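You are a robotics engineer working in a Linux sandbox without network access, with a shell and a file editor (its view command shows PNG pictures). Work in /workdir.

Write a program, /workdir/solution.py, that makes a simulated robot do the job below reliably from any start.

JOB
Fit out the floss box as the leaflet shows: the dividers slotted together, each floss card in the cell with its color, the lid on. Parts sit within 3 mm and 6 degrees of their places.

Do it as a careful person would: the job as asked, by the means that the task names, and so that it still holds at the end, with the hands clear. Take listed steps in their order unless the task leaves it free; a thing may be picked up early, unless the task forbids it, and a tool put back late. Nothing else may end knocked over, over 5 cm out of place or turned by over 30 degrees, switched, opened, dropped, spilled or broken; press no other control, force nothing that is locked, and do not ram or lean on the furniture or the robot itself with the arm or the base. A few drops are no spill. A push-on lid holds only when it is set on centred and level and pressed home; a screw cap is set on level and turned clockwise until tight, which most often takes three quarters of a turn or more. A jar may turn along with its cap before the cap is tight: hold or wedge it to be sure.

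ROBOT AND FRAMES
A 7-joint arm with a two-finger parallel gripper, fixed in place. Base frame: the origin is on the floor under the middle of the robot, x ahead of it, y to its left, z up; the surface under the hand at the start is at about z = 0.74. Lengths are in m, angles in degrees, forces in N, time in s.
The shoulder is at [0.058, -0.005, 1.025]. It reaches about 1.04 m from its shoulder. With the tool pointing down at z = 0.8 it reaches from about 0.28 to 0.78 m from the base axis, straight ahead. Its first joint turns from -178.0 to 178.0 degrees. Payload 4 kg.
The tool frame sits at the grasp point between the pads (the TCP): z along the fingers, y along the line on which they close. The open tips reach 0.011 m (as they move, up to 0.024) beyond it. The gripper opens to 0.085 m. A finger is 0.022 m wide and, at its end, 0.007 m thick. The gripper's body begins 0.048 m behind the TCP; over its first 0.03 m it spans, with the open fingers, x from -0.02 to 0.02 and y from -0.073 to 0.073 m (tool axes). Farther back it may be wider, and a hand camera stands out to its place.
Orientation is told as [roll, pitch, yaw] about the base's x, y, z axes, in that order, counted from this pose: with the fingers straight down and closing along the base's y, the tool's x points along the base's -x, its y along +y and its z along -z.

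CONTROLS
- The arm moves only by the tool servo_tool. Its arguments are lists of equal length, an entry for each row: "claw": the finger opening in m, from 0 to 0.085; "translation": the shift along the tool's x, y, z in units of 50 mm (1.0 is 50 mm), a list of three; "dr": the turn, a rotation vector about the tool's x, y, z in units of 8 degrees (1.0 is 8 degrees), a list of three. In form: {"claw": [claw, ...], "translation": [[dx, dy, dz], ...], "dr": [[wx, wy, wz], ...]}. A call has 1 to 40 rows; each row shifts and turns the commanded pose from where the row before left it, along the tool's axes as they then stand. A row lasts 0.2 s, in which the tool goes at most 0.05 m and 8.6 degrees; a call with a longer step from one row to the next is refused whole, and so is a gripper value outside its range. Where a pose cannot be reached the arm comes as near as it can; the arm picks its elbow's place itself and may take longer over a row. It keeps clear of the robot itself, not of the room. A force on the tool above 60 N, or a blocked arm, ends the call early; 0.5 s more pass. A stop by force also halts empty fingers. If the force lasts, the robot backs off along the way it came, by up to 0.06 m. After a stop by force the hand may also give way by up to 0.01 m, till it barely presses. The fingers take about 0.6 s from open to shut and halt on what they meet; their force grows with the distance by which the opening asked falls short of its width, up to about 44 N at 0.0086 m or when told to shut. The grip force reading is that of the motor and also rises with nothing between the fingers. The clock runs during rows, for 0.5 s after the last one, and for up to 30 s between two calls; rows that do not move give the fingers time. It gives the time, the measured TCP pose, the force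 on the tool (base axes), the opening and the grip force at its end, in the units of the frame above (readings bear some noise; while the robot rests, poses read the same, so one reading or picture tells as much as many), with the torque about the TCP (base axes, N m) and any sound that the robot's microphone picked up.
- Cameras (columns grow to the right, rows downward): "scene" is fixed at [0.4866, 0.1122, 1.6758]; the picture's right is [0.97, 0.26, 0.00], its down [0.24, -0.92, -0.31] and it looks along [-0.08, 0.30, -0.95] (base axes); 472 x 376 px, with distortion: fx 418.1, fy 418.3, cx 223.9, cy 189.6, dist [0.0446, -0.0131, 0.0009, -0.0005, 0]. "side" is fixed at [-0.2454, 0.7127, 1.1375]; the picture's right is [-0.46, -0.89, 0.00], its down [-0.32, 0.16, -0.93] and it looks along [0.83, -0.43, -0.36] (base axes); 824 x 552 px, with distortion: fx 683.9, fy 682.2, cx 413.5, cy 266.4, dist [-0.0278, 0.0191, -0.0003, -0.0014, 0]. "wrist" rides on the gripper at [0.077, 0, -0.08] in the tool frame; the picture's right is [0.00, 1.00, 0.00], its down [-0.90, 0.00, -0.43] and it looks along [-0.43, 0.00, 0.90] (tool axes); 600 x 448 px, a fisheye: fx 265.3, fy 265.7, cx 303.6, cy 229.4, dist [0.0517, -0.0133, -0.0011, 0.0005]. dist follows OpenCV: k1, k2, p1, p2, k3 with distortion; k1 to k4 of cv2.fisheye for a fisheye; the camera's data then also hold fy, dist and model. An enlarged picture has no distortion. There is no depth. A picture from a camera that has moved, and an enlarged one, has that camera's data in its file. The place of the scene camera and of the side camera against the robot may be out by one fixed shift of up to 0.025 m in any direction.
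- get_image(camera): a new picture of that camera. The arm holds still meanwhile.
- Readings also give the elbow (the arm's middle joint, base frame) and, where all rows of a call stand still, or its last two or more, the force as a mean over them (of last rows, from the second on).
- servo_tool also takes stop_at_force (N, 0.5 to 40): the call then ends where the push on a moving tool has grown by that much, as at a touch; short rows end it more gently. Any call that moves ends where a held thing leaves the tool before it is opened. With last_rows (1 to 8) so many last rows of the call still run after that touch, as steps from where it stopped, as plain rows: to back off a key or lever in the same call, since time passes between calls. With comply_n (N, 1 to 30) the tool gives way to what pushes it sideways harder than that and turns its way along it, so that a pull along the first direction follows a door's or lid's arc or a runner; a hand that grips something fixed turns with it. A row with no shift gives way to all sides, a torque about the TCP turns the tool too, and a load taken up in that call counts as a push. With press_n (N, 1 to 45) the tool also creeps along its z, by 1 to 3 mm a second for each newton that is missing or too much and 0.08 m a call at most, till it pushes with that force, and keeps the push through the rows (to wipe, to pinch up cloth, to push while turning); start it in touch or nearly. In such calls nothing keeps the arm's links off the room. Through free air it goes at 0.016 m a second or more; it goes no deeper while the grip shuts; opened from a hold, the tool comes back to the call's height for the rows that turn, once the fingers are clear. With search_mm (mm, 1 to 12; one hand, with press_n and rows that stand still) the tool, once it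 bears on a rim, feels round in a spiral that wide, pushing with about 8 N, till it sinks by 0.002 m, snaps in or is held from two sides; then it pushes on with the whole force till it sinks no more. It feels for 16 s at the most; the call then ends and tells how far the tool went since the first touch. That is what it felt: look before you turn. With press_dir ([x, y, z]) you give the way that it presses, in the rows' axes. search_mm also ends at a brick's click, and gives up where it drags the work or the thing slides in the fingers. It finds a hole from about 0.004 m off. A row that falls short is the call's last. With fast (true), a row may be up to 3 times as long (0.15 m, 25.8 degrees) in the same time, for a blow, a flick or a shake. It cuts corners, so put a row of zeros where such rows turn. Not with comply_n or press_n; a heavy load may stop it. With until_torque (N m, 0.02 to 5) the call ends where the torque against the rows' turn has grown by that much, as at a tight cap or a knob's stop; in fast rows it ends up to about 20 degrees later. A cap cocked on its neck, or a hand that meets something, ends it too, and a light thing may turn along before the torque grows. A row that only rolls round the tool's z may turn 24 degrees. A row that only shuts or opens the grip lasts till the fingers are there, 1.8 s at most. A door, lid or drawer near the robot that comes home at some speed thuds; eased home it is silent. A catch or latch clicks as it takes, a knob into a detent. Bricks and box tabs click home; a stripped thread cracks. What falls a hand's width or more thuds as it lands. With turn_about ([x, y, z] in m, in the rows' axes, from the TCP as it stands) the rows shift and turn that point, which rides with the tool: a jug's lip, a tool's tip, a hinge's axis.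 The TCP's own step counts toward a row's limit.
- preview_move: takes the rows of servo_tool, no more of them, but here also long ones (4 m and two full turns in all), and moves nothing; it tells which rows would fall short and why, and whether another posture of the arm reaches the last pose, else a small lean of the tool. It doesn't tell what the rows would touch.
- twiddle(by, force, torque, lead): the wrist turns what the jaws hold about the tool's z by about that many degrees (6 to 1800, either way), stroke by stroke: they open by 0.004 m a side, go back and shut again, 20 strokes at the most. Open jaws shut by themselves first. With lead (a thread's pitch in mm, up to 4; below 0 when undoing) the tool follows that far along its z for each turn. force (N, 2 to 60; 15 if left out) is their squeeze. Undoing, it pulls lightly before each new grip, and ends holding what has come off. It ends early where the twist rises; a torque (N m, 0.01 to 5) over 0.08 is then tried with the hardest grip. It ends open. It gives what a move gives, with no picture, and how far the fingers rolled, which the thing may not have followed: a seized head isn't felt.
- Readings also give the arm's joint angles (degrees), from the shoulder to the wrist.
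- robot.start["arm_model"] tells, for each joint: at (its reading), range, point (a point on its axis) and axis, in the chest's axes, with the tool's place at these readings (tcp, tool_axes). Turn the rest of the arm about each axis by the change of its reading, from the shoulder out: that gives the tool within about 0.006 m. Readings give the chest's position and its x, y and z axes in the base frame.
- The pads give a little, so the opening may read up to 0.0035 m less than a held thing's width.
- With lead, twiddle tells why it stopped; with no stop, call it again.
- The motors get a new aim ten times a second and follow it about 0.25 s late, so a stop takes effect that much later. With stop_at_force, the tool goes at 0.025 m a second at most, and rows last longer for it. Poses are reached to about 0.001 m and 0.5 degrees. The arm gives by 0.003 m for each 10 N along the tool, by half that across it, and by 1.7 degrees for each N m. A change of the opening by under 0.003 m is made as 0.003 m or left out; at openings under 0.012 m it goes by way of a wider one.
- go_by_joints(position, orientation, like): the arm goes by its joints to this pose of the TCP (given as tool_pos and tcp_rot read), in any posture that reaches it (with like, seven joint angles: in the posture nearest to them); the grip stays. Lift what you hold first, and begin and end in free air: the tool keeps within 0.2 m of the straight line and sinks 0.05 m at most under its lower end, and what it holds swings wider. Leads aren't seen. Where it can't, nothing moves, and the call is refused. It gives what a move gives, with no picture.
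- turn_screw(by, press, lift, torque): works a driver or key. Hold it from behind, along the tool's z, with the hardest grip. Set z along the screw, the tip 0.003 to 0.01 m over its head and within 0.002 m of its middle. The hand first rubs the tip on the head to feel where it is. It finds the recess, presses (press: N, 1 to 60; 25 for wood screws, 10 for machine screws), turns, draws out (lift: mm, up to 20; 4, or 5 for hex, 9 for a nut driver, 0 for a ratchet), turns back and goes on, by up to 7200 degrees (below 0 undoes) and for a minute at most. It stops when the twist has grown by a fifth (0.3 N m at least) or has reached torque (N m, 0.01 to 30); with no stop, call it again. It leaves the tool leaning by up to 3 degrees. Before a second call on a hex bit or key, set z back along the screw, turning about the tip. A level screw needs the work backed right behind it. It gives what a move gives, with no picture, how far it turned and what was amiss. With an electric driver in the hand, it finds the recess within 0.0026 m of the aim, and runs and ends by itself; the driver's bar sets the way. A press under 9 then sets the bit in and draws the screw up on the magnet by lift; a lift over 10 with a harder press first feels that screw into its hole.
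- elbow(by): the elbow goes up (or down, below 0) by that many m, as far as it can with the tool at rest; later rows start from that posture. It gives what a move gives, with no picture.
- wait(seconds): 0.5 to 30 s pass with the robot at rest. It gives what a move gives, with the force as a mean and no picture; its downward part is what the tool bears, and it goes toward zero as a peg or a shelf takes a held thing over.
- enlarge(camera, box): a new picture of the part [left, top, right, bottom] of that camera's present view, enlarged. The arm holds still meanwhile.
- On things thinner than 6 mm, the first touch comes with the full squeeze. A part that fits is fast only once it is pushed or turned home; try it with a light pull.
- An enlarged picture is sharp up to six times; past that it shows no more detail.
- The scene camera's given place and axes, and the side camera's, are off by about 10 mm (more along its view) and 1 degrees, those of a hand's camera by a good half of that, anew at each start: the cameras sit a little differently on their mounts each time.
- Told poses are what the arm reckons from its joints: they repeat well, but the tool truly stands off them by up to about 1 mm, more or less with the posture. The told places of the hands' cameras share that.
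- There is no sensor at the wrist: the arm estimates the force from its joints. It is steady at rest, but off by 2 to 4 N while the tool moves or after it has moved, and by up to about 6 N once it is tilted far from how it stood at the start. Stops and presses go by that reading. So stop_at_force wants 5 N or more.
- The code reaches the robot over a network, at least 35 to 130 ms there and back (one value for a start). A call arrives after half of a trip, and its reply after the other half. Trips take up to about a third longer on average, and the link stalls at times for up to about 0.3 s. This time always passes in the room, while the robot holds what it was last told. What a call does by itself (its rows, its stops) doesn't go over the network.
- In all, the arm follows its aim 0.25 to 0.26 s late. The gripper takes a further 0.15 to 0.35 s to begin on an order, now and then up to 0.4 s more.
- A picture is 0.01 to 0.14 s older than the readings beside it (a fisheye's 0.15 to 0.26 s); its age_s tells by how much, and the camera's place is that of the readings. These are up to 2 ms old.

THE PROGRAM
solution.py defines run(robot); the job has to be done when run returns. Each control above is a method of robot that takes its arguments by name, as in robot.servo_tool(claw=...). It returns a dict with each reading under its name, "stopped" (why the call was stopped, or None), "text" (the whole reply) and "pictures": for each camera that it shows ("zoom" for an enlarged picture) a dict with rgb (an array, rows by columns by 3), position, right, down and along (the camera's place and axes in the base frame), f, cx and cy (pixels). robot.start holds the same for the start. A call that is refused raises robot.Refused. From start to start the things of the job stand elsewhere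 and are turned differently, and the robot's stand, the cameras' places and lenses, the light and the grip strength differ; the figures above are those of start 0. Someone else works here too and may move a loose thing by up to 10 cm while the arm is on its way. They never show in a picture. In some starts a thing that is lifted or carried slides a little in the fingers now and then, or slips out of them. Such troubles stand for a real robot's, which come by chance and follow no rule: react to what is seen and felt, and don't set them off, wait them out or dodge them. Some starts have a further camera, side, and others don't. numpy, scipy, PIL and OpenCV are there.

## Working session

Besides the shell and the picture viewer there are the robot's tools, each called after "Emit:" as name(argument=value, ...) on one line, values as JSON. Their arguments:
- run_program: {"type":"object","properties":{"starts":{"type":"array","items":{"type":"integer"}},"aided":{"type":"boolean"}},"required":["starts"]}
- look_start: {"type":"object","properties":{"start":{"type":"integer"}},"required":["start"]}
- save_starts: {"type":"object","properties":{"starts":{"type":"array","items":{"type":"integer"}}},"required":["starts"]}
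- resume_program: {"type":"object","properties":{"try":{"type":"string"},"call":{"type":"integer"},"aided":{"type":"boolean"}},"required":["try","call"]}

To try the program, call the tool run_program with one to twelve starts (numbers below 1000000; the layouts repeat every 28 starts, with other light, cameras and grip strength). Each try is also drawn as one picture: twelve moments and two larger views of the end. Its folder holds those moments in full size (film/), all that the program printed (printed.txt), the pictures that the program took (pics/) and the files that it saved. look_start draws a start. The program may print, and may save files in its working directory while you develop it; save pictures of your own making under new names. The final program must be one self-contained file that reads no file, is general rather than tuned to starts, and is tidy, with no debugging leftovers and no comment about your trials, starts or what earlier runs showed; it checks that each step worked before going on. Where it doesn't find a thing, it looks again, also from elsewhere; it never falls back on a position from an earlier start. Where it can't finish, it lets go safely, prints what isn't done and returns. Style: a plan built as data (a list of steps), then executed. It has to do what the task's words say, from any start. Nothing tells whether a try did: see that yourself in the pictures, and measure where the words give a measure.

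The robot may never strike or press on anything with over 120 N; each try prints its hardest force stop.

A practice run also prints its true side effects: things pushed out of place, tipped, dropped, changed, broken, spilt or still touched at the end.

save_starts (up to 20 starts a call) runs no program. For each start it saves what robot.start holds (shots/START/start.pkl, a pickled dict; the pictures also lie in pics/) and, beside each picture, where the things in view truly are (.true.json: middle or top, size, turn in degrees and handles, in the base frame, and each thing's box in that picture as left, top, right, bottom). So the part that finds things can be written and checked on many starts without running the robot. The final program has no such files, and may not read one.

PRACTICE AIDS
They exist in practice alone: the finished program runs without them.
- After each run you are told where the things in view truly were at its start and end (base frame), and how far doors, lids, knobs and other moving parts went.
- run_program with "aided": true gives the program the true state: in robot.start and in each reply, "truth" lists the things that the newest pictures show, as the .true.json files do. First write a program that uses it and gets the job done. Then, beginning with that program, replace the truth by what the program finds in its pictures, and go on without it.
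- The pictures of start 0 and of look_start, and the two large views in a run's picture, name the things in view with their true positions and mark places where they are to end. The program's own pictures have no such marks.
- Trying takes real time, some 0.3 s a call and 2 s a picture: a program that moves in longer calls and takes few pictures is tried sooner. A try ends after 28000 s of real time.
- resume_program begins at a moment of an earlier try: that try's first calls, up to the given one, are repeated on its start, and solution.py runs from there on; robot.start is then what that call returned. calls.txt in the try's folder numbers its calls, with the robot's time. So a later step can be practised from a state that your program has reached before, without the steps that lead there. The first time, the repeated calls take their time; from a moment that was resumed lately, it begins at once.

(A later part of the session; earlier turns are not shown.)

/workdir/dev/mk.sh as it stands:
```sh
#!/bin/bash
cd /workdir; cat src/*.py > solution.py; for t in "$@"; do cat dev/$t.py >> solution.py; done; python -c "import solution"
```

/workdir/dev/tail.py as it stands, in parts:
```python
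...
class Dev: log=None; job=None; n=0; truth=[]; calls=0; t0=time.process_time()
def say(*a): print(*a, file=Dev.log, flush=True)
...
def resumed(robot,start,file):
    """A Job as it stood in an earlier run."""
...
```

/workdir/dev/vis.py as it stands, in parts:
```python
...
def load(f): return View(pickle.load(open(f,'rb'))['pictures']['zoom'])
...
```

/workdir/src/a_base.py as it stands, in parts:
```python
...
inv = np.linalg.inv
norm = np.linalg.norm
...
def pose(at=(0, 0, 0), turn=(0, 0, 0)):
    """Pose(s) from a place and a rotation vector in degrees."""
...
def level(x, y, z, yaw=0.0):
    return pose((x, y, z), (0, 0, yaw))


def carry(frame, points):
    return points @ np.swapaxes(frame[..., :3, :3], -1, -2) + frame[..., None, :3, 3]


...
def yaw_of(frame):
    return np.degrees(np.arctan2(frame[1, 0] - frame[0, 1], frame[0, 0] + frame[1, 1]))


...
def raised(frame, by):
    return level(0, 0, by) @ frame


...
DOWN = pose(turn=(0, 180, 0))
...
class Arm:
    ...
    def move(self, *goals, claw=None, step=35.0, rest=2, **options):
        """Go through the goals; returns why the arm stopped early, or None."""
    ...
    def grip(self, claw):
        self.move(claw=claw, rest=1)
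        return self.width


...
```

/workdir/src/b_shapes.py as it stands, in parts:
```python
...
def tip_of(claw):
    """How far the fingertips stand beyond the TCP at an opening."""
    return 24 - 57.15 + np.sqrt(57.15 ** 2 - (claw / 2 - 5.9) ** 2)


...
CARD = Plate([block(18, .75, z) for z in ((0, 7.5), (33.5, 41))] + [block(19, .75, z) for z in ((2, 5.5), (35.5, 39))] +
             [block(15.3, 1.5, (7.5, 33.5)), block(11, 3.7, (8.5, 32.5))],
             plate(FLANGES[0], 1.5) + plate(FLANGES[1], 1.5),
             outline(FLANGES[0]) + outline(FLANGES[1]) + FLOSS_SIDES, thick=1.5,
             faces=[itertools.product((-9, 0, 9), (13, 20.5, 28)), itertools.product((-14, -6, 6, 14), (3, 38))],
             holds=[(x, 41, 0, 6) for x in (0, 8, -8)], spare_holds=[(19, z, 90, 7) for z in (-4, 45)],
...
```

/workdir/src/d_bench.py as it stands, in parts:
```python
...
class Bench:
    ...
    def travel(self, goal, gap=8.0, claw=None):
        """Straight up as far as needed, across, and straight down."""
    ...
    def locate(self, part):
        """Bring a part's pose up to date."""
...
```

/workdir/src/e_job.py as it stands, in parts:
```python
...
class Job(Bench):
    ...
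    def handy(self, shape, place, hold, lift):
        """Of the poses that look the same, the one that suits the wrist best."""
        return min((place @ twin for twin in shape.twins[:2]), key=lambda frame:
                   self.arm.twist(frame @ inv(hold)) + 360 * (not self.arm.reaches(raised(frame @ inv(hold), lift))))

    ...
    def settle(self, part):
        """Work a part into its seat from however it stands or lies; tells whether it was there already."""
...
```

```bash
cd /workdir; ls dev; cat dev/ed.py dev/tail.py dev/drop.py dev/x4.py dev/br.sh dev/lib.py; ls runs | tail -20
```

```text
a.png
aided.py
arm.py
b.png
base.py
br.sh
cal.pkl
cardviews.pkl
collect1.py
drop.py
ed.py
g3.py
g4.py
geo1.pkl
geo1.py
geo2.pkl
geo2.py
geo3.pkl
geo3.py
hist.py
lib.py
m1.py
mk.sh
mont.py
reach.py
scenes0.png
scenes12.png
scenes24.png
show.py
sum.sh
sv.py
t1.py
t10.py
t11.py
t12.py
t13.py
t14.py
t15.py
t16.py
t2.py
t3.py
t4.py
t5.py
t6.py
t7.py
t8.py
t9.py
tail.py
u1.py
u2.py
u3.py
u4.py
u5.py
u6.py
u7.py
vis.py
x1.py
x2.py
x3.py
x4.py
x5.py
x6.py
x7.py
def sub(f,a,b,n=1):
    f='/workdir/'+f; s=open(f).read(); assert s.count(a)==n,(f,a,s.count(a)); open(f,'w').write(s.replace(a,b))
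def between(f,a,b,new):
    f='/workdir/'+f; s=open(f).read(); assert s.count(a)==1,(a,s.count(a)); i=s.index(a); k=s.index(b,i) if b else len(s); open(f,'w').write(s[:i]+new+s[k:])
A,B,C,D,E,F='src/a_base.py src/b_shapes.py src/c_fit.py src/d_bench.py src/e_job.py src/f_plan.py'.split()


# ================= dev hooks
import pickle, time, traceback
np.set_printoptions(precision=1, suppress=True, linewidth=200)
class Dev: log=None; job=None; n=0; truth=[]; calls=0; t0=time.process_time()
def say(*a): print(*a, file=Dev.log, flush=True)
def P(T): return f"{T[:3,3]} y{yaw_of(T):.1f} t{tilt_of(T):.1f}"
def state():
    j=Dev.job; f=lambda t:(t.name,t.pose,t.seat)
    return dict(colours=[t.colours for t in j.parts],astray=[t.astray for t in j.parts],mount=j.eye.mount,box=j.box and j.box.pose,lid=j.lid and j.lid.pose,parts=[f(t) for t in j.parts],rails=[t.pose for t in j.rails],
                ground=[(t.name,t.pose,t.shape.high[:2]) for t in j.trays+[j.mat] if t],held=j.parts.index(j.held) if j.held in j.parts else ('lid' if j.held else None),hold=j.hold)
def hook(cls,name,after=None,before=None):
    old=getattr(cls,name)
    def new(self,*a,**k):
        if before: before(self,*a,**k)
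        r=old(self,*a,**k)
        if after: after(self,r,*a,**k)
        return r
    setattr(cls,name,new)
def watch(n,r):
    j=Dev.job
    if not (j and j.box): return
    seats=[('c1',0,10),('c2',0,-10)]+[(f'd{k+1}',x,0) for k,x in enumerate((-25.5,-8.5,8.5,25.5))]+[(k[:3] if k!='grey' else 'gry',*v) for k,v in CELLS.items()]
    b=[t for t in r['truth'] if t['name']=='floss box']
    if not b: return
    B=level(*np.multiply(b[0]['centre'],1000),yaw_of(j.box.pose)); out=[]; seen=Dev.__dict__.get('seen') or {}
    for s in seats:
        nm='comb strip' if s[0] in('c1','c2') else 'tab divider' if s[0][0]=='d' else 'floss card'
        c=[(carry(inv(B),np.multiply([t['centre']],1000))[0][:2]-s[1:],t) for t in r['truth'] if t['name']==nm and t['centre'][2]<0.773]
        c=[x for x in c if norm(x[0])<7]
        if c and abs(c[0][1]['tilt']-seen.get(s[0],0))>=2:
            seen[s[0]]=c[0][1]['tilt']; out.append(f"{s[0]} {c[0][0][1 if nm[0]=='c' else 0]:+.1f}/{c[0][1]['tilt']}")
    Dev.seen=seen
    if out: say(f'  TILT c{Dev.calls} {n}',*out)
class Spy:
    def __init__(s,r): s._r=r; s.start=r.start; s.Refused=r.Refused; Dev.truth=r.start.get('truth',[])
    def __getattr__(s,n):
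        def f(**k):
            r=getattr(s._r,n)(**k); Dev.calls+=1
            if r.get('truth'): Dev.truth=r['truth']; watch(n,r)
            return r
        return f
def on_view(e,v,*a):
    Dev.n+=1; v.n=Dev.n
    ok,buf=cv2.imencode('.png',v.rgb)
    pickle.dump(dict(png=buf,lens=v.lens,tool=v.tool,width=v.width,state=state(),truth=Dev.truth),open(f'v{Dev.n}.pkl','wb'))
    say(f'  view {Dev.n} call {Dev.calls}')
hook(Eye,'view',on_view)
def on_move(a,r,*g,**k):
    d=a.reading; say(f"    move c{Dev.calls} t{d['time']} {a.tool[:3,3]} {a.split(a.tool)[3:]} e{(a.tool-g[-1])[:3,3] if g else ''} w{a.width:.1f} j{np.round(d['joint angles'][4:]).astype(int)} F{d['wrist_force']}",r or '',d.get('sound') or '')
hook(Arm,'move',on_move)
def truth_of(t):
    nm='floss card' if 'card' in t.name else 'floss box' if t.name=='box' else t.name
    c=[x for x in Dev.truth if x['name']==nm]
    if not c: return ''
    m=t.middle if t.name!='box' else t.pose[:3,3]+(0,0,9.5)
    x=min(c,key=lambda x:norm(np.multiply(x['centre'],1000)-m)); e=m-np.multiply(x['centre'],1000)
    return f"ERR{e} ty{x.get('yaw')} tt{x.get('tilt')}" if norm(e)<30 else 'ERR none near'
_fit=fit
def fit(*a,**k):
    r=_fit(*a,**k); Dev.last=r; return r
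def on_refit(j,r,t,views,spread,*a,**k):
    say(f"  refit {t.name} v{[v.n for v in views]} q{Dev.last[1]:.2f} {r} {P(Dev.last[0])} d{(inv(Dev.before)@Dev.last[0])[:3,3]}{turn_of(inv(Dev.before)@Dev.last[0])}",truth_of(t))
hook(Bench,'refit',on_refit,lambda j,t,*a,**k:setattr(Dev,'before',t.pose))
hook(Bench,'read_seat',lambda j,r,t,v:say(f"  read {t.name} v{v.n} {r} q{Dev.contrast if t.shape is CARD else Dev.last[1]:.2f}",(inv(j.box.pose@t.seat)@t.pose)[:3,3],turn_of(inv(j.box.pose@t.seat)@t.pose),truth_of(t)))
_fc=flange_contrast
def flange_contrast(*a):
    r=_fc(*a); Dev.contrast=r.max(); return r
hook(Arm,'unwind',before=lambda a,at:say(' UNWIND',a.reading['joint angles']))
hook(Job,'take',before=lambda j,t,g:say(f' take {t.name} w{g.width} lean {180-tilt_of(g.tool):.0f} cost {g.cost:.0f} claw {g.claw} scoop {g.entry is not g.tool}'))
hook(Job,'measure_lid',lambda j,r:say('  lid hold',j.hold[:3,3],turn_of(j.hold@DOWN),f'q{Dev.last[1]:.2f}'))
hook(Job,'settle',lambda j,r,t:say(f' settled {t.name} {r}',np.array(misfit(t,j.box.pose@t.seat))))
if 0: hook(Job,'sits',lambda j,r,t:say(f' sits {t.name} {r}',np.array(misfit(t,j.box.pose@t.seat))))
hook(Bench,'find_lid',lambda j,r:say(' lid',P(j.lid.pose),Dev.last[1]))
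hook(Bench,'feel_floor',lambda j,r:say(' felt',j.box.pose[2,3],r is not None and r[2,3]))
hook(Bench,'measure_box',lambda j,r,*a:say(' box',P(j.box.pose),truth_of(j.box),'mount',(inv(j.eye.told)@j.eye.mount)[:3,3],turn_of(inv(j.eye.told)@j.eye.mount)))
hook(Bench,'find_parts',lambda j,r,*a:[say(' part',t.name,P(t.pose),truth_of(t)) for t in j.parts])
def on_search(j,r,t,spot,*a):
    g=sorted(Dev.found,key=lambda g:-g[0][0]-.3*g[0][1]); Dev.found=[]
    say(f' search {t.name} {j.parts.index(t)} v{Dev.n} at {spot[:2]} {r[0]:.2f}',' '.join(f'{e:.2f}/{p:.2f}'+'*'*(f is r[1]) for (e,p),f in g[:4]),P(r[1]),truth_of(Thing(t.name,t.shape,r[1])))
hook(Bench,'search',on_search)
Dev.found=[]; _sup=support
def support(p,f,*a):
    r=_sup(p,f,*a); Dev.found.append((r,f)); return r
for nm in ('shelve','lay_down','push','pry'): hook(Job,nm,before=lambda j,t,*a,nm=nm:say(f' {nm} {t.name} call {Dev.calls}'))
_init=Trouble.__init__
def _tr(s,*a): _init(s,*a); say('TROUBLE',*a)
Trouble.__init__=_tr
hook(Bench,'__init__',before=lambda j,*a:setattr(Dev,'job',j))
def step(title,f):
    def g(j,*a):
        say('=====',title,'call',Dev.calls,f'cpu {time.process_time()-Dev.t0:.0f}'); pickle.dump(state(),open(f's{Dev.calls}.pkl','wb')); return getattr(j,f.__name__)(*a)
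    return g
_run=run
def run(robot):
    Dev.log=open('log.txt','w'); Dev.n=0; Dev.calls=0
    PLAN[:]=[(s[0],step(s[0],s[1]),*s[2:]) for s in PLAN]
    try: _run(Spy(robot))
    except Exception: say(traceback.format_exc()); print(traceback.format_exc()[-600:])
    say('END',f'cpu {time.process_time()-Dev.t0:.0f}')
SH=lambda n: COMB if 'comb' in n else DIVIDER if 'div' in n else CARD
def resumed(robot,start,file):
    """A Job as it stood in an earlier run."""
    Dev.log=open('log.txt','w'); Dev.n=0; Dev.calls=0
    spy=Spy(robot); now=spy.start; spy.start=pickle.load(open(f'/workdir/shots/{start}/start.pkl','rb'))
    j=Job(spy); j.arm.reading=now; j.arm.aim=j.arm.tool; j.arm.claw=j.arm.width
    st=pickle.load(open('/workdir/runs/'+file,'rb')); st=st.get('state',st); j.eye.mount=st['mount']
    j.box=Thing('box',BOX,st['box']); j.lid=Thing('lid',LID,st['lid'])
    j.parts=[Thing(n,SH(n),T) for n,T,_ in st['parts']]
    for p,(n,T,seat),H in zip(j.parts,st['parts'],st['rails']): p.seat=seat
    for p,c,a in zip(j.parts,st.get('colours',[]),st.get('astray',[])): p.colours=c; p.astray=a
    j.rails=[Thing('rails',RAILS[p.shape],T) for p,T in zip(j.parts,st['rails'])]
    g=[slab(n,T,h) for n,T,h in st['ground']]; j.trays=[t for t in g if t.name=='tray']; j.mat=([t for t in g if t.name=='mat']+[None])[0]
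    return j
# harness: lets go of parts on their way to the box
class Drop: on=False; done=set(); rng=None; which=lambda j,t:True
def _flag(j,t,*a):
    if id(t) not in Drop.done and Drop.which(j,t): Drop.on=True; Drop.done.add(id(t))
hook(Job,'bring',before=_flag)
_move=Arm.move
def move(a,*goals,**k):
    if not (Drop.on and goals): return _move(a,*goals,**k)
    Drop.on=False
    if Drop.rng is None: Drop.rng=np.random.default_rng(SEED+int(abs(a.robot.start['tool_pos'][0])*1e4))
    sh,tu=a.rows(a.aim,goals,k.get('step',35.0)); n=len(sh); r=int(Drop.rng.integers(1,n)); m=min(n,r+3,40)
    a.reading=a.robot.servo_tool(claw=[0]*r+[(a.width+12)/1000]*(m-r),translation=sh[:m],dr=tu[:m]); a.aim=a.tool
    say(f'  DROP at row {r} of {n} call {Dev.calls}',a.tool[:3,3]); a.claw=0; _move(a,rest=1); return 'dropped'
Arm.move=move
SEED=0
def run(robot):
    j=resumed(robot,0,'024_start0/s146.pkl'); a=j.arm
    part=[p for p in j.parts if p.name=='red card'][0]
    def tr():
        t=min((x for x in Dev.truth if x['name']=='floss card'),key=lambda x:norm(np.multiply(x['centre'],1000)-part.middle)); return t['tilt']
    j.locate(part); out={}
    for k in range(80):
        h,w=[(2.5,w) for w in (2.6,3.3,4.0,'sweep')][k%4]
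        try:
            if tr()>0 or k%8==0: j.locate(part)
            g=j.choose(part,top_grasps(CARD,part.pose)); j.take(part,g); z0=a.tool[2,3]
            seat=j.handy(CARD,j.box.pose@part.seat,j.hold,0); T=seat@inv(j.hold); T[2,3]=z0
            j.move(raised(T,5),step=4,rest=1); a.move(raised(T,h),step=1,stop_at_force=7,rest=1)
            j.held=None
            if w=='sweep':
                w1=a.grip(5.5); t1=tr(); s=(w1-1.5)/2-0.2; c=a.aim
                a.move(c@pose((0,s,0)),c@pose((0,s,0)),c@pose((0,-s,0)),c@pose((0,-s,0)),c,step=.7,rest=0); w2=a.width
            else: a.grip(8); t1=tr(); w2=a.grip(w)
            t2=tr(); a.move(a.aim@pose((0,0,-8)),step=2,rest=0); t3=tr(); part.pose=seat
            out.setdefault((h,w),[]).append(f'w{w2:.1f}:{t1}/{t2}/{t3}')
        except Trouble as e: say('stop',e); break
    for h in out: say('res',h,*out[h])
#!/bin/bash
# events of a run: br.sh RUN [from-pattern]
sed -n "/${2:-=====}/,\$p" /workdir/runs/$1/log.txt | awk '/^  view/{next} /^ part /{next} /^    move/{ if ($0 ~ /F\[[^]]*\] +[a-zA-Z]/) {s=$0; sub(/ the commanded pose.*/,"",s); sub(/the force on the tool changed by as much as was asked;/,"touch",s); print substr(s,4,170)}; next} /^  (refit|read)/&&/True/&&!/lid/{next} /^ take/&&/scoop False/&&/lean 0 /{next} /^ settled/{next} /^ sits/&&/False \[ *[0-9][0-9]/{next} {print substr($0,1,165)}'
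import glob,pickle,sys,time
src=''.join(open(f).read() for f in sorted(glob.glob('/workdir/src/*.py')))
exec(compile(src,'core','exec'))
np.set_printoptions(precision=2,suppress=True,linewidth=160)
def montage(ims,cols,size,out='/workdir/dev/a.png',names=None):
    o=[]
    for i,im in enumerate(ims):
        if im.ndim==2: im=np.dstack([np.clip(im*(255 if im.max()<=1.5 else 1),0,255).astype(np.uint8)]*3)
        k=size/max(im.shape[:2]); im=cv2.resize(im[:,:,::-1],None,fx=k,fy=k,interpolation=cv2.INTER_AREA if k<1 else cv2.INTER_CUBIC)
        c=np.zeros((size,size,3),np.uint8); c[:im.shape[0],:im.shape[1]]=im[:size,:size]
        if names: cv2.putText(c,str(names[i]),(3,14),0,0.45,(0,255,255),1)
        o.append(c)
    while len(o)%cols: o.append(o[0]*0)
    cv2.imwrite(out,np.vstack([np.hstack(o[i:i+cols]) for i in range(0,len(o),cols)]))
def loadview(e,mount):
    v=View.__new__(View); v.rgb=e['rgb']; v.lens=e['lens']; v.tool=e['tool']; v.width=e['width']; v.frame=v.tool@mount; v.cache={}; return v
def loadrun(s,run='012'):
    return pickle.load(open(f'/workdir/runs/{run}_start{s}/data.pkl','rb'))
S12=[2,3,4,5,6,7,8,10,13,17,22,25]
def overlay(v,items,k=1,im=None):
    im=cv2.resize(v.rgb,None,fx=k,fy=k,interpolation=cv2.INTER_CUBIC) if im is None else im
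    for it in items:
        sh,T=it[:2]; col=it[2] if len(it)>2 else (255,0,255)
        keep=sh.seen(T,v,it[3] if len(it)>3 else [])
        for u in (v.pixels(carry(T,sh.points[keep]))+.5)*k-.5:
            if abs(u).max()<5000: cv2.circle(im,(int(u[0]*16),int(u[1]*16)),12,col,-1,cv2.LINE_AA,4)
    return im
SH=lambda n: COMB if 'comb' in n else DIVIDER if 'div' in n else CARD
def restore(j,st):
    j.box=Thing('box',BOX,st['box']) if st['box'] is not None else None
    j.lid=Thing('lid',LID,st['lid']) if st['lid'] is not None else None
    j.parts=[Thing(n,SH(n),T) for n,T,_ in st['parts']]
    for p,(n,T,seat) in zip(j.parts,st['parts']): p.seat=seat
    for p,c,a in zip(j.parts,st.get('colours',[]),st.get('astray',[])): p.colours=c; p.astray=a
    j.rails=[Thing('rails',RAILS[p.shape],T) for p,T in zip(j.parts,st['rails'])]
    g=[slab(n,T,h) for n,T,h in st['ground']]; j.trays=[t for t in g if t.name=='tray']; j.mat=([t for t in g if t.name=='mat']+[None])[0]
    j.held=None if st['held'] is None else j.lid if st['held']=='lid' else j.parts[st['held']]; j.hold=st['hold']
    return j
class FakeRobot:
    def __init__(s,start=0): s.start=pickle.load(open(f'/workdir/shots/{start}/start.pkl','rb'))
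def V(run,n):
    d=glob.glob(f'/workdir/runs/{run}*')[0]; e=pickle.load(open(f'{d}/v{n}.pkl','rb')); e['rgb']=cv2.imdecode(e['png'],1)
    v=loadview(e,e['state']['mount']); v.state=e['state']; v.truth=e['truth']; v.n=n; return v
def J(v):
    j=restore(Job(FakeRobot()),v.state); j.eye.mount=v.state['mount']
    j.arm.__class__=type('A',(Arm,),dict(tool=v.tool,width=v.width)); j.arm.aim=v.tool
    if j.held: j.held.pose=v.tool@j.hold
    return j
def marks(v,sh,T,others=(),k=1,im=None):
    im=cv2.resize(v.rgb,None,fx=k,fy=k,interpolation=cv2.INTER_CUBIC) if im is None else im
    pts,uv,ac,w=edges_found(sh,T,v,1.5,others); p=v.pixels(carry(T,pts)); ok=np.minimum(1,1.5*w)*(abs(((p-uv)*ac).sum(1))<1.3)
    for u,o in zip((p+.5)*k-.5,ok): cv2.circle(im,(int(u[0]*16),int(u[1]*16)),16,(0,255,0) if o>.6 else (255,255,0) if o>0 else (255,0,0),-1,cv2.LINE_AA,4)
    return im
026_start0
027_start0
028_start0
029_start0
030_start0
031_start0
032_start0
033_start0
034_start0
035_start0
035_start7
036_start0
036_start1
036_start5
036_start7
037_start0
038_start0
038_start1
038_start5
038_start7
```

```bash
cd /workdir; dev/mk.sh; grep -n -B4 -A3 "TILT" runs/038_start7/log.txt | cut -c1-190 | head -90
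```

```text
423-  refit pink card v[75] q0.89 True [412.1 355.1 793.8] y-134.5 t0.2 d[-0.3  0.2 -1.3][ 0.2  0.1 -0. ] ERR[ 0.   0.2 -0.7] ty-45.0 tt0
424-    move c269 t410.8 [411.9 355.4 856. ] [-0.1  0.1  0.  -0.3] e[0.3 0.4 0.1] w1.6 j[ 5 52 -4] F[1.8, -0.2, -0.6]  
425-    move c270 t413.8 [411.1 355.2 812.8] [-0.1  0.1  0.  -0.3] e[-0.5  0.2  0.1] w1.6 j[ 5 46 -4] F[0.9, 0.2, 1.1]  
426-    move c271 t415.4 [411.3 354.4 809.6] [-0.1  0.1  0.  -0.2] e[-0.3 -0.6 -0.1] w1.6 j[ 5 46 -4] F[0.1, -0.8, -0.4]  
427:  TILT c272 servo_tool pin +1.8/4
428-    move c272 t416.7 [411.4 354.8 810.2] [-0.2  0.5  0.   0.2] e w8.2 j[ 5 46 -4] F[0.6, 0.3, -1.5]  
429:  TILT c273 servo_tool pin +0.4/0
430-    move c273 t418.1 [411.4 354.8 810.2] [-0.2  0.5  0.   0.2] e w2.3 j[ 5 46 -4] F[0.6, 0.4, -1.5]  
431-    move c274 t419.6 [411.9 354.9 818.3] [-0.1  0.4  0.   0.2] e[0.4 0.2 0.7] w2.3 j[ 5 47 -3] F[0.2, -0.7, 0.2]  
432-    move c275 t420.6 [411.4 355.1 828.9] [-0.1  0.4  0.   0.1] e[-0.1  0.4  0.2] w2.3 j[ 5 49 -3] F[0.2, -0.4, 0.3]  
--
477-  refit black card v[83] q0.97 True [387.8 379.  795.3] y-134.2 t0.7 d[ 0.   0.1 -0.5][-0.  -0.2 -0. ] ERR[ 0.   0.  -0.2] ty-44.0 tt0
478-    move c303 t456.8 [387.  378.7 855.5] [ 0.1 -0.1  0.  -3.8] e[-0.5 -0.3  0.4] w1.6 j[ 4 52 -7] F[0.8, -1.6, -0.7]  
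479-    move c304 t459.9 [387.2 379.  811.9] [-0.   0.   0.  -3.9] e[-0.3 -0.  -0.8] w1.6 j[ 5 46 -7] F[1.4, -0.1, 0.6]  
480-    move c305 t461.3 [387.4 379.3 809.8] [ 0.1 -0.1  0.  -3.9] e[-0.1  0.3  0.1] w1.6 j[ 5 45 -7] F[1.2, -1.2, -0.2]  
481:  TILT c306 servo_tool gry +1.8/5 bla -1.7/4
482-    move c306 t462.6 [387.4 379.3 809.8] [ 0.1 -0.1  0.  -3.9] e w8.2 j[ 5 45 -7] F[1.1, -1.2, -0.1]  
483:  TILT c307 servo_tool bla +0.4/0
484-    move c307 t464.2 [387.4 379.3 809.8] [ 0.1 -0.1  0.  -3.9] e w2.3 j[ 5 45 -7] F[1.1, -1.2, -0.2]  
485-    move c308 t465.6 [387.4 379.1 817.4] [ 0.1 -0.1  0.  -3.9] e[-0.  -0.  -0.3] w2.3 j[ 5 46 -7] F[0.2, -0.1, 0.2]  
486-    move c309 t466.7 [387.1 378.7 828.8] [ 0.1 -0.1  0.  -3.9] e[-0.3 -0.4  0.1] w2.3 j[ 5 48 -7] F[2.0, -1.2, 0.9]  
--
583- take grey card w1.5 lean 0 cost 25 claw 10 scoop True
584-    move c342 t501.7 [401.4 365.8 832.6] [-0.1  0.2  0.  -1.8] e[0.1 0.5 0.5] w10.5 j[ 4 49 -5] F[-0.3, -1.1, 0.0]  
585-    move c343 t503.5 [400.8 365.8 810.2] [-0.2  0.2  0.  -1.9] e[-0.5  0.5  0.1] w10.5 j[ 5 46 -5] F[0.8, -0.6, -0.5]  
586-    move c344 t504.5 [400.9 365.9 810.5] [-0.1  0.1  0.  -1.9] e[0.1 0.1 0.4] w10.5 j[ 5 46 -5] F[0.8, -0.6, -0.4]  
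587:  TILT c345 servo_tool gry +1.1/3
588-    move c345 t505.7 [400.9 365.9 810.4] [-0.1  0.1  0.  -1.9] e w1.6 j[ 5 46 -5] F[0.8, -0.6, -0.4]  
589-    move c346 t506.8 [399.8 366.9 813.8] [-0.1  0.1  0.  -2.1] e[ 0.1  0.1 -0.2] w1.6 j[ 5 46 -5] F[1.3, -0.7, -2.0]  
590-    move c347 t508.2 [399.6 367.  810.9] [-0.1  0.1  0.  -2.1] e[-0.1  0.2 -0.1] w1.6 j[ 5 46 -5] F[-0.2, 0.2, 0.2]  
591:  TILT c348 servo_tool gry +1.1/7
592-    move c348 t509.5 [399.6 367.  810.9] [-0.1  0.1  0.  -2.1] e w8.2 j[ 5 46 -5] F[-0.2, 0.2, 0.2]  
593:  TILT c349 servo_tool gry -1.7/1
594-    move c349 t511.1 [399.6 367.  810.9] [-0.1  0.1  0.  -2.1] e w3.9 j[ 5 46 -5] F[-0.3, 0.2, 0.1]  
595-    move c350 t512.5 [399.8 367.1 819.2] [-0.1  0.1  0.  -2.1] e[0.1 0.2 0.3] w3.9 j[ 5 47 -5] F[0.3, -1.3, -0.6]  
596-    move c351 t513.6 [400.1 367.4 828.5] [-0.1  0.2  0.  -2.1] e[ 0.4  0.5 -0.2] w3.9 j[ 5 48 -5] F[0.7, -0.6, -0.9]  
```

```bash
cd /workdir; grep -h "^res" runs/02[5-9]_start0/log.txt runs/03[0-4]_start0/log.txt | cut -c1-330; python - <<'E'
import pickle
e=pickle.load(open('runs/038_start7/v60.pkl','rb'))
print(e['truth'][:3])
E
```

```text
res (-0.8, 5.5) -0.1(-0.1,-1.1)0/0 +0.1(-0.1,-0.5)1/5 +0.1(+0.0,-1.7)0/0 -0.2(-0.2,-0.6)0/0 -0.1(-0.1,-0.6)0/0 +0.1(-0.0,-0.2)0/0 -0.1(+0.0,-0.8)0/0 -0.1(-0.0,-1.0)0/0 +6.2(+0.8,-1.2)5/10 +0.0(+0.1,-1.2)2/2 -0.2(-0.5,-0.3)4/6 +0.0(-0.1,-1.2)0/0
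res (-0.8, 9.5) +0.0(+0.1,-1.2)0/0 +0.1(+0.1,-1.2)1/0 -0.2(+0.0,-0.9)0/0 +0.1(+0.1,-1.2)6/7 -0.2(+0.1,-0.9)0/0 +0.2(+0.1,-1.1)0/0 +0.1(+0.1,-1.3)0/0 +0.2(-0.1,-1.2)0/0 -0.2(+0.1,-1.2)0/0 -0.1(+0.3,-0.6)0/0 -0.1(+0.2,-0.8)0/0 +0.2(-0.1,-1.5)0/0
res (0.2, 5.5) +0.1(+0.0,-0.1)3/3 -0.2(-0.0,-0.1)0/0 +0.0(-0.1,+0.1)0/0 +0.2(-0.0,-0.2)0/0 +0.2(-0.1,+0.2)0/0 +0.2(-0.1,+0.2)0/0 -0.1(+0.0,+0.0)4/7 -0.1(+0.0,-0.1)0/0 +0.2(+0.1,-0.1)0/0 -0.2(+0.0,+0.1)3/1 +0.1(+0.0,+0.0)0/0 -0.3(-0.1,+0.0)0/0
res (0.2, 9.5) +0.2(+0.0,+0.0)0/0 +0.1(+0.0,+0.2)0/0 -0.3(+0.0,+0.0)0/0 +0.0(-0.1,+0.0)0/0 +0.2(-0.1,+0.1)0/0 -0.1(+0.1,+0.0)0/0 +0.0(+0.0,+0.0)6/7 -0.1(+0.1,+0.1)0/0 +0.1(+0.0,+0.2)0/0 +0.2(+0.0,+0.1)0/0 +0.4(+0.0,+0.0)0/0 +0.1(-0.1,-0.1)0/0
res (1.0, 5.5) +1.1(-0.1,+0.0)0/0 +0.5(+0.1,+0.3)0/0 +0.5(+0.1,+0.1)3/6 +0.5(+0.0,+0.1)0/0 +0.7(+0.0,+0.1)0/0 +0.0(+0.0,+0.2)0/0 +1.0(+0.0,+0.1)0/0 +1.0(+0.1,+0.1)0/0 +0.6(+0.0,+0.2)0/0 +0.7(+0.1,+0.0)0/0 +0.6(+0.1,+0.1)0/0 +0.8(-0.1,+0.2)0/0
res (1.0, 9.5) +0.9(-0.1,+0.1)0/0 +0.6(+0.0,+0.1)0/0 +0.6(+0.0,-0.1)0/0 +0.8(+0.0,+0.1)0/0 +0.7(+0.1,+0.5)1/0 +0.9(+0.0,+0.1)0/0 +0.7(+0.0,+0.1)6/7 +0.8(+0.1,+0.0)0/0 +0.5(+0.1,+0.3)0/0 +0.7(+0.1,+0.0)0/0 +0.9(+0.0,+0.0)0/0 +1.0(+0.0,+0.1)0/0
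res (2.0, 5.5) +1.5(+0.1,+0.1)3/6 +1.3(-0.1,+0.2)3/10 +1.4(-0.1,+0.2)3/5 +1.7(+0.0,+0.0)0/0 +1.7(+0.0,+0.0)0/0 +1.3(+0.0,+0.2)0/0 +1.6(+0.1,+0.1)0/0 +1.6(+0.0,+0.2)0/0 +2.3(+0.1,+0.0)0/0 +1.2(+0.0,+0.2)0/0 +2.0(+0.0,+0.0)0/0 +1.2(+0.0,+0.1)0/0
res (2.0, 9.5) +2.1(+0.0,+0.1)0/0 +1.8(+0.0,+0.1)6/7 +1.4(+0.5,+0.4)3/3 +2.3(+0.0,+0.0)0/0 +1.5(-0.1,+0.1)6/7 +1.7(+0.0,+0.1)0/0 +1.2(+0.0,+0.0)0/0 +1.8(-0.1,+0.1)0/0 +2.5(+0.0,+0.0)6/6 +1.3(+0.1,+0.2)0/0 +1.6(+0.0,+0.1)0/0 +2.2(+0.0,+0.0)0/0
res 1.0 |  tilt 8/7 | [2.6 6.3] z+0.3 F3.2 want -4.5 got -4.6 tilt 0/0 [1.1 0.8]
res 1.5 | tilt 6/11 | [2.5 9.5] z-1.2 F3.4 want +6.8 got +6.4 tilt 7/16 [ 2.1 16. ]
res 2.5 | - | [ 2.2 15.8] z-1.5 F4.5 want +11.2 got +10.5 tilt 5/20 [ 2.2 20.3]
res 1.0 | - | [ 2.2 21.2] z-0.8 F3.4 want +14.8 got +14.5 tilt 0/0 [5.1 2.4]
res 1.5 | tilt 3/18 | [6.7 1.2] z-2.0 F2.1 want -0.3 got +0.1 tilt 18/18 [6.4 1.3]
res 2.5 | - | [6.5 1.5] z-3.0 F2.4 want -0.6 got -0.1 tilt 18/18 [9.  3.5]
res 1.0 | - | [9.6 4.8] z-0.9 F3.1 want +0.7 got +1.0 tilt 18/18 [9.5 4.9]
res 1.5 | - | [10.   4.7] z-1.8 F3.7 want +0.3 got +0.0 tilt 18/18 [10.1  4.4]
res 2.5 | - | [10.3  4.7] z-2.5 F2.6 want +0.7 got +0.6 tilt 18/18 [11.1  4.7]
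res 1.0 | - | [11.8  4.4] z-1.0 F1.8 want +0.4 got +0.0 tilt 18/18 [10.9  4.3]
res 1.5 | - | [10.4  4.6] z-1.3 F3.2 want +0.6 got -0.1 tilt 18/18 [10.2  4.6]
res 2.5 | - | [9.9 4.4] z-2.9 F4.4 want +0.5 got -0.1 tilt 18/18 [9.4 4.3]
res 1.0 | - | [9.2 4.8] z-0.9 F2.4 want +0.8 got +0.8 tilt 18/18 [9.9 4.6]
res 1.5 | - | [9.7 4.7] z-1.4 F3.1 want +0.7 got +1.3 tilt 18/18 [9.4 4.6]
res 2.5 | - | [9.3 4.6] z-2.5 F0.2 want +0.7 got +0.9 tilt 18/18 [9.7 4.5]
res 1.0 | - | [9.5 4.2] z-1.5 F1.6 want +0.2 got -0.1 tilt 18/18 [9.7 4.7]
res 1.5 | - | [9.7 4.7] z-2.2 F3.7 want +0.8 got +1.0 tilt 18/18 [9.8 4.5]
res 2.5 | - | [9.6 4.7] z-2.5 F3.9 want +0.5 got +1.0 tilt 18/18 [9.9 4.6]
res 1.0 | - | [9.9 4.2] z-0.8 F3.9 want +0.3 got +0.0 tilt 18/18 [10.3  4.6]
res 1.5 | - | [10.1  4.5] z-1.2 F1.4 want +0.6 got +0.8 tilt 18/18 [10.4  4.8]
res 2.5 | - | [10.2  4.4] z-2.4 F3.2 want +0.5 got -0.0 tilt 18/18 [134.9  70.9]
res (2.5, 2.6) w1.5:0/0/0 w1.5:2/0/0 w2.4:4/0/0 w2.0:0/0/0 w1.5:1/0/0 w1.5:4/0/0 w2.0:0/0/0
res (2.5, 3.3) w4.1:0/0/0 w3.6:0/0/0 w2.4:0/0/0 w4.1:0/0/0 w2.7:0/0/0 w2.7:4/1/0 w2.7:0/0/0
res (2.5, 4.0) w4.4:0/0/0 w4.4:4/2/1 w4.4:0/0/0 w4.4:6/1/0 w4.1:4/1/0 w3.6:4/0/0 w3.6:0/0/0
res (2.5, 'sweep') w5.6:0/0/0 w6.0:3/3/7 w5.6:0/0/0 w6.0:0/0/0 w5.6:0/0/0 w6.5:0/0/0 w6.0:3/0/0
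[{'name': 'floss box', 'centre': [0.434, 0.378, 0.758], 'size': [0.1, 0.122, 0.03], 'yaw': -45.0, 'tilt': 0, 'foot_top_z': [0.743, 0.772]}, {'name': 'comb strip', 'centre': [0.441, 0.385, 0.76], 'size': [0.085, 0.004, 0.024], 'yaw': 135.0, 'tilt': 0, 'foot_top_z': [0.748, 0.772]}, {'name': 'comb strip', 'centre': [0.427, 0.371, 0.76], 'size': [0.085, 0.004, 0.024], 'yaw': 135.0, 'tilt': 0, 'foot_top_z': [0.748, 0.772]}]
```

```bash
cd /workdir; cat > dev/x8.py <<'E'
def run(robot):
    j=resumed(robot,0,'024_start0/s146.pkl'); a=j.arm
    red=[p for p in j.parts if p.name=='red card'][0]
    def tr(p=red):
        t=min((x for x in Dev.truth if x['name']=='floss card'),key=lambda x:norm(np.multiply(x['centre'],1000)-p.middle)); return t['tilt']
    j.settle(red)
    def frame():
        j.locate(red)
        if tr()>0: j.settle(red); j.locate(red)
        top=carry(red.pose,np.array([(0,0,41.)]))[0]
        T=j.handy(CARD,level(*top,yaw_of(j.box.pose)+90),inv(level(0,0,41)@DOWN),0)
        return T, j.box.pose[:3,0]
    for claw,d in ((0,3.5),(8,2),(8,3.5),(8,5),(8,6.5)):
        T,u=frame()
        at=lambda off: pose(u*off)@T@DOWN@pose((0,0,d-tip_of(claw)))
        j.travel(raised(at(19),12),claw=claw,gap=5); j.move(at(19),step=3)
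        for off in np.arange(18,6,-0.6):
            j.move(at(off),step=1,rest=1)
            if tr()>0: break
        e=(a.tool-at(0))[:3,3]
        say('res static',claw,d,f'w{a.width:.1f} dist {e@u:.1f} dz {e[2]:.1f} thick {e@u-.75-a.width/2:.1f}',tr())
        j.move(at(19),step=.5); j.move(raised(at(19),12),step=4)
    for claw,d in ((8,3.5),(6,3.5),(8,5)):
        T,u=frame()
        at=lambda off: pose(u*off)@T@DOWN@pose((0,0,d-tip_of(0)))
        j.travel(raised(at(19),12),claw=0,gap=5); j.move(at(19),step=3)
        for off in np.arange(18,9,-1):
            a.grip(0); j.move(at(off),step=1,rest=1); a.grip(claw)
            if tr()>0: break
        e=(a.tool-at(0))[:3,3]
        say('res opening',claw,d,f'w{a.width:.1f} dist {e@u:.1f} dz {e[2]:.1f} thick {e@u-.75-a.width/2:.1f}',tr())
        j.move(at(19),step=.5); j.move(raised(at(19),12),step=4)
E
dev/mk.sh tail x8
```

```text
(no output)
```

Emit:
resume_program(try="024_start0", call=146, aided=true)

```text
start 0: the program ran to its end; ended at 521 s after 224 calls; force stops 0; side effects: none; picture: runs/039_start0/film.png
truly, at the start (base frame, m): floss box middle [0.47, 0.414, 0.758], turned -45.0 degrees; comb strip middle [0.619, 0.145, 0.762], turned 45.0 degrees; comb strip middle [0.649, 0.115, 0.762], turned 45.0 degrees; tab divider middle [0.499, 0.265, 0.769], turned -45.0 degrees; tab divider middle [0.529, 0.235, 0.769], turned -45.0 degrees; tab divider middle [0.558, 0.205, 0.769], turned -45.0 degrees; tab divider middle [0.588, 0.176, 0.769], turned -45.0 degrees; floss card middle [0.337, 0.604, 0.77], turned -45.0 degrees; floss card middle [0.237, 0.569, 0.77], turned -45.0 degrees; floss card middle [0.402, 0.538, 0.77], turned -45.0 degrees; floss card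 middle [0.272, 0.669, 0.77], turned -45.0 degrees; floss card middle [0.302, 0.504, 0.77], turned -45.0 degrees; floss card middle [0.27, 0.536, 0.77], turned -45.0 degrees; floss card middle [0.369, 0.571, 0.77], turned -45.0 degrees; floss card middle [0.335, 0.471, 0.77], turned -45.0 degrees; floss card middle [0.304, 0.636, 0.77], turned -45.0 degrees
truly, at the end (base frame, m): floss box middle [0.534, 0.448, 0.758], turned -44.0 degrees; comb strip middle [0.541, 0.455, 0.76], turned -44.0 degrees; comb strip middle [0.527, 0.441, 0.76], turned -44.0 degrees; tab divider middle [0.515, 0.466, 0.767], turned -45.0 degrees; tab divider middle [0.528, 0.454, 0.768], turned -44.0 degrees; tab divider middle [0.54, 0.442, 0.768], turned -44.0 degrees; tab divider middle [0.552, 0.431, 0.767], turned -44.0 degrees; floss card middle [0.53, 0.497, 0.769], turned -44.0 degrees; floss card middle [0.237, 0.569, 0.77], turned -45.0 degrees; floss card middle [0.402, 0.538, 0.77], turned -45.0 degrees; floss card middle [0.272, 0.669, 0.77], turned -45.0 degrees; floss card middle [0.302, 0.504, 0.77], turned -45.0 degrees; floss card middle [0.27, 0.536, 0.77], turned -45.0 degrees; floss card middle [0.369, 0.571, 0.77], turned -45.0 degrees; floss card middle [0.335, 0.471, 0.77], turned -45.0 degrees; floss card middle [0.304, 0.636, 0.77], turned -45.0 degrees
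```

```bash
cd /workdir; grep -h "^res\|TROUBLE\|Error" runs/039_start0/log.txt | cut -c1-200
```

```text
res static 0 3.5 w0.0 dist 6.7 dz -0.1 thick 6.0 1
res static 8 2 w7.1 dist 10.9 dz 0.2 thick 6.6 1
res static 8 3.5 w7.1 dist 10.7 dz 0.3 thick 6.4 2
res static 8 5 w9.2 dist 15.4 dz -0.2 thick 10.0 2
res static 8 6.5 w7.7 dist 15.0 dz -0.1 thick 10.4 6
res opening 8 3.5 w8.0 dist 10.6 dz 0.0 thick 5.9 6
res opening 6 3.5 w6.0 dist 12.8 dz -0.3 thick 9.0 5
res opening 8 5 w8.0 dist 16.5 dz -0.5 thick 11.8 6
```

```bash
cd /workdir; dev/br.sh 038_start1 | head -70; cat dev/hist.py dev/sv.py dev/u6.py
```

```text
===== find the box and the parts call 0 cpu 0
 move c13 t33.2 [580.8 297.3 772.5] [ 0.2 -0.1  0.   0.1] e[-0.  -0.7  7.8] w0.0 j[ 36  60 -22] F[-1.5, -1.4, 0.3] stopped in row 13: touch
 felt 749.0150190532156 748.8053652487765
 box [580.8 298.  748.8] y-137.5 t0.0 ERR[-0.2 -1.   0.3] ty-136.0 tt0 mount [-2.8 -0.5 -7.7] [ 0.2 -0.4 -0. ]
 lid [743.6 162.8 750.2] y43.3 t0.0 0.6931036114692688
===== comb strip 1 call 28 cpu 10
 take comb strip w4 lean 1 cost 1 claw 16 scoop False
 move c34 t78.0 [681.5  29.7 834.6] [ 0.2  0.4  0.  39.6] e[  93.9 -260.9   15.9] w0.0 j[33 71 22] F[-0.2, -2.2, -1.3] stopped in row 5: the held thing left the tool;
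TROUBLE the comb strip slipped out
 search comb strip 1 v16 at [681.3  29.8] 1.29 0.56/0.70* 0.56/0.70 0.48/0.70 0.45/0.72 [691.7   0.8 762.5] y-137.7 t116.5 ERR[-0.6 -1.3  0.2] ty44.0 tt117
 push comb strip call 43
 search comb strip 1 v19 at [641.2 -32.2] 1.27 0.55/0.72* 0.55/0.72 0.47/0.72 0.47/0.72 [661.5 -13.6 752.6] y39.3 t90.8 ERR[-0.2 -1.3  0.4] ty40.0 tt90
 lid [743.3 163.1 750.2] y43.1 t0.0 0.7139936089515686
 take comb strip w24 lean 25 cost 64 claw 31 scoop False
 shelve comb strip call 61
 search comb strip 1 v24 at [691.1 192.6] 1.16 0.50/0.64* [699.1 185.7 785. ] y-137.3 t90.1 ERR[-0.1 -1.6  0. ] ty45.0 tt90
 take comb strip w4 lean 50 cost 56 claw 19 scoop False
 move c81 t202.6 [583.3 287.7 809.6] [  13.4  -14.8    0.  -166.4] e[ 0.1  0.6 13.2] w4.0 j[  -9   23 -156] F[-1.1, -2.0, -2.0] stopped in row 6: touch
 move c86 t207.9 [583.9 287.  805.9] [  13.8  -14.9    0.  -166.3] e[ 1.1  0.3 11.8] w4.0 j[ -10   22 -154] F[-2.4, -2.5, -3.4] stopped in row 7: touch
 move c91 t213.5 [582.8 287.4 803.3] [  13.6  -14.8    0.  -166.3] e[-0.3  0.4  6.8] w4.0 j[ -10   22 -154] F[-1.3, -1.7, -1.0] stopped in row 8: touch
  TILT c96 servo_tool c1 +0.5/17
 move c96 t219.1 [582.6 285.9 802.4] [  13.2  -15.3    0.  -166.6] e[ 0.3 -0.8  7.5] w4.0 j[ -11   21 -154] F[-0.9, -2.3, -0.2] stopped in row 8: touch
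TROUBLE the comb strip does not go in
 lay_down comb strip call 96
 search comb strip 1 v35 at [354.6 320.4] 1.23 0.55/0.63* 0.55/0.63 0.55/0.63 0.52/0.63 [348.2 323.3 752.5] y44.6 t90.5 ERR[ 0.6 -1.3  0.4] ty46.0 tt90
 lid [742.8 162.8 750.5] y43.1 t0.0 0.7609269618988037
 shelve comb strip call 115
TROUBLE there is no room for the comb strip on the lid
 lay_down comb strip call 115
 search comb strip 1 v40 at [755.   40.5] 1.20 0.53/0.63* [763.3  48.7 752.4] y-41.9 t90.8 ERR[-0.8 -1.2  0.2] ty-41.0 tt90
 lid [742.5 163.  750.4] y43.1 t0.0 0.7704371809959412
 take comb strip w24 lean 1 cost 9 claw 40 scoop False
 shelve comb strip call 134
 move c135 t319.5 [711.3 182.9 834.8] [-0.1 -0.1 -0.  40.3] e[  8.  -22.1  12.7] w0.0 j[44 82 24] F[-2.9, -2.7, -1.3] stopped in row 19: the held thing left the tool;
TROUBLE the comb strip slipped out
 search comb strip 1 v45 at [711.3 182.9] 1.16 0.48/0.71* 0.48/0.71 0.48/0.71 0.43/0.71 [731.8 171.9 785.6] y93.9 t92.4 ERR[-0.2 -2.   0.1] ty-85.0 tt90
 lid [742.9 162.9 750.3] y43.1 t0.0 0.7845184206962585
 take comb strip w24 lean 2 cost 33 claw 40 scoop False
TROUBLE the fingers missed the comb strip
 search comb strip 1 v50 at [719.8 171. ] 1.18 0.51/0.66* [735.8 169.2 785. ] y86.1 t91.2 ERR[-0.2 -2.  -0.2] ty-93.0 tt90
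 push comb strip call 160
 search comb strip 1 v53 at [725.1 189.9] 1.11 0.47/0.64* [736.9 187.8 785.3] y85.5 t91.2 ERR[-0.1 -1.3  0.1] ty-93.0 tt90
 lid [745.3 162.5 750.4] y42.2 t0.0 0.7290968298912048
 take comb strip w24 lean 1 cost 15 claw 40 scoop False
 shelve comb strip call 178
 search comb strip 1 v58 at [707.3 204.8] 1.24 0.52/0.75* [715.6 196.  785.5] y-138.7 t91.8 ERR[-0.4 -1.   0.2] ty-137.0 tt90
 lid [745.1 162.5 750.4] y42.1 t0.0 0.6055991649627686
 take comb strip w24 lean 2 cost 9 claw 40 scoop False
 shelve comb strip call 197
 search comb strip 1 v63 at [707.2 205.3] 1.13 0.47/0.69* [714.8 195.6 785.9] y-139.4 t91.7 ERR[-0.1 -1.4  0.5] ty-138.0 tt90
 lid [744.8 162.6 750.8] y42.3 t0.0 0.620071291923523
 take comb strip w24 lean 2 cost -1 claw 40 scoop False
 shelve comb strip call 216
 search comb strip 1 v68 at [706.4 204.7] 1.18 0.51/0.68* [716.2 192.3 785.5] y-139.6 t91.1 ERR[ 0.3 -1.7  0.2] ty-138.0 tt90
 push comb strip call 228
 search comb strip 1 v71 at [702.1 209.2] 1.21 0.53/0.66* 0.53/0.65 0.53/0.66 0.52/0.66 [683.9 230.4 751.5] y42.7 t87.0 ERR[-0.  -1.4  0.2] ty-137.0 tt90
 push comb strip call 239
 move c242 t530.2 [678.1 207.6 777.8] [  0.1   0.1   0.  113.7] e[-10.5 -10.9   3.1] w0.0 j[69 83 85] F[-2.1, -1.8, -2.2] stopped in row 9: touch
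 search comb strip 1 v74 at [714.6 241. ] 1.28 0.55/0.73* [702.3 246.2 751.6] y41.4 t88.1 ERR[ 0.3 -1.8  0. ] ty-137.0 tt90
 push comb strip call 250
 move c253 t554.7 [695.3 223.4 777.8] [ -0.1   0.1   0.  -68.1] e[-0.4 -0.9  2.8] w0.0 j[ 52  78 -88] F[-4.2, -4.3, 4.7] it fell short 
TROUBLE the fingers missed the comb strip
 move c255 t557.4 [694.3 222.6 834.8] [  0.   0.   0. -68.] e[ 0.5  0.5 -3. ] w0.0 j[ 52  84 -87] F[-4.0, 0.4, -1.3] it fell short 
END cpu 122
# true tilt and sideways offset of the parts in the box over a run
exec(open('/workdir/dev/lib.py').read())
run=sys.argv[1]; d=glob.glob(f'/workdir/runs/{run}*')[0]
n=max(int(f.split('/v')[-1][:-4]) for f in glob.glob(d+'/v*.pkl'))
seats=[('c',0,10),('c',0,-10)]+[('d',x,0) for x in (-25.5,-8.5,8.5,25.5)]+[(k[:2],*v) for k,v in CELLS.items()]
print('    ',' '.join(f'{s[0]:>7}' for s in seats)); last=None
for k in range(int(sys.argv[2]) if len(sys.argv)>2 else 1,n+1):
    e=pickle.load(open(f'{d}/v{k}.pkl','rb')); T=e['truth']; box=e['state']['box']
    b=[t for t in T if t['name']=='floss box']
    if box is None or not b: continue
    B=level(*np.multiply(b[0]['centre'],1000),yaw_of(box)); row=[];key=[]
    for s in seats:
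        nm={'c':'comb strip','d':'tab divider'}.get(s[0],'floss card')
        c=[(carry(inv(B),np.multiply([t['centre']],1000))[0][:2]-s[1:],t) for t in T if t['name']==nm and t['centre'][2]<0.773]
        c=[x for x in c if norm(x[0])<7]
        row.append(f"{c[0][0][1 if s[0]=='c' else 0]:+.1f}/{c[0][1].get('tilt',0):<2.0f}" if c else '       '); key.append(c[0][1].get('tilt',0) if c else None)
    if key!=last: print(f'{k:4}',' '.join(row))
    last=key
# show search views: run, last view number
exec(open('/workdir/dev/lib.py').read())
ims=[];names=[]
for a in sys.argv[1:]:
    run,n=a.split(':'); n=int(n)
    try: nxt=V(run,n+1).state
    except Exception: nxt=None
    for k in (n-2,n-1,n):
        v=V(run,k); im=v.rgb.copy()
        if nxt:
            for (nm,T,_),(_,T0,_) in zip(nxt['parts'],v.state['parts']):
                if abs(T-T0).max()>1.5: im=overlay(v,[(SH(nm),T)],im=im)
        ims.append(im); names.append(f'{run} {k}')
montage(ims,3,430,names=names)
exec(open('/workdir/dev/lib.py').read())
run=sys.argv[1]; ims=[]; ns=list(map(int,sys.argv[2:]))
for n in ns:
    v=V(run,n); j=J(V(run,n+1))
    ims.append(overlay(v,[(j.held.shape,v.tool@j.hold)]) if j.held and j.hold is not None and v.width<80 else v.rgb)
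montage(ims,min(len(ns),3),480,names=ns)
```

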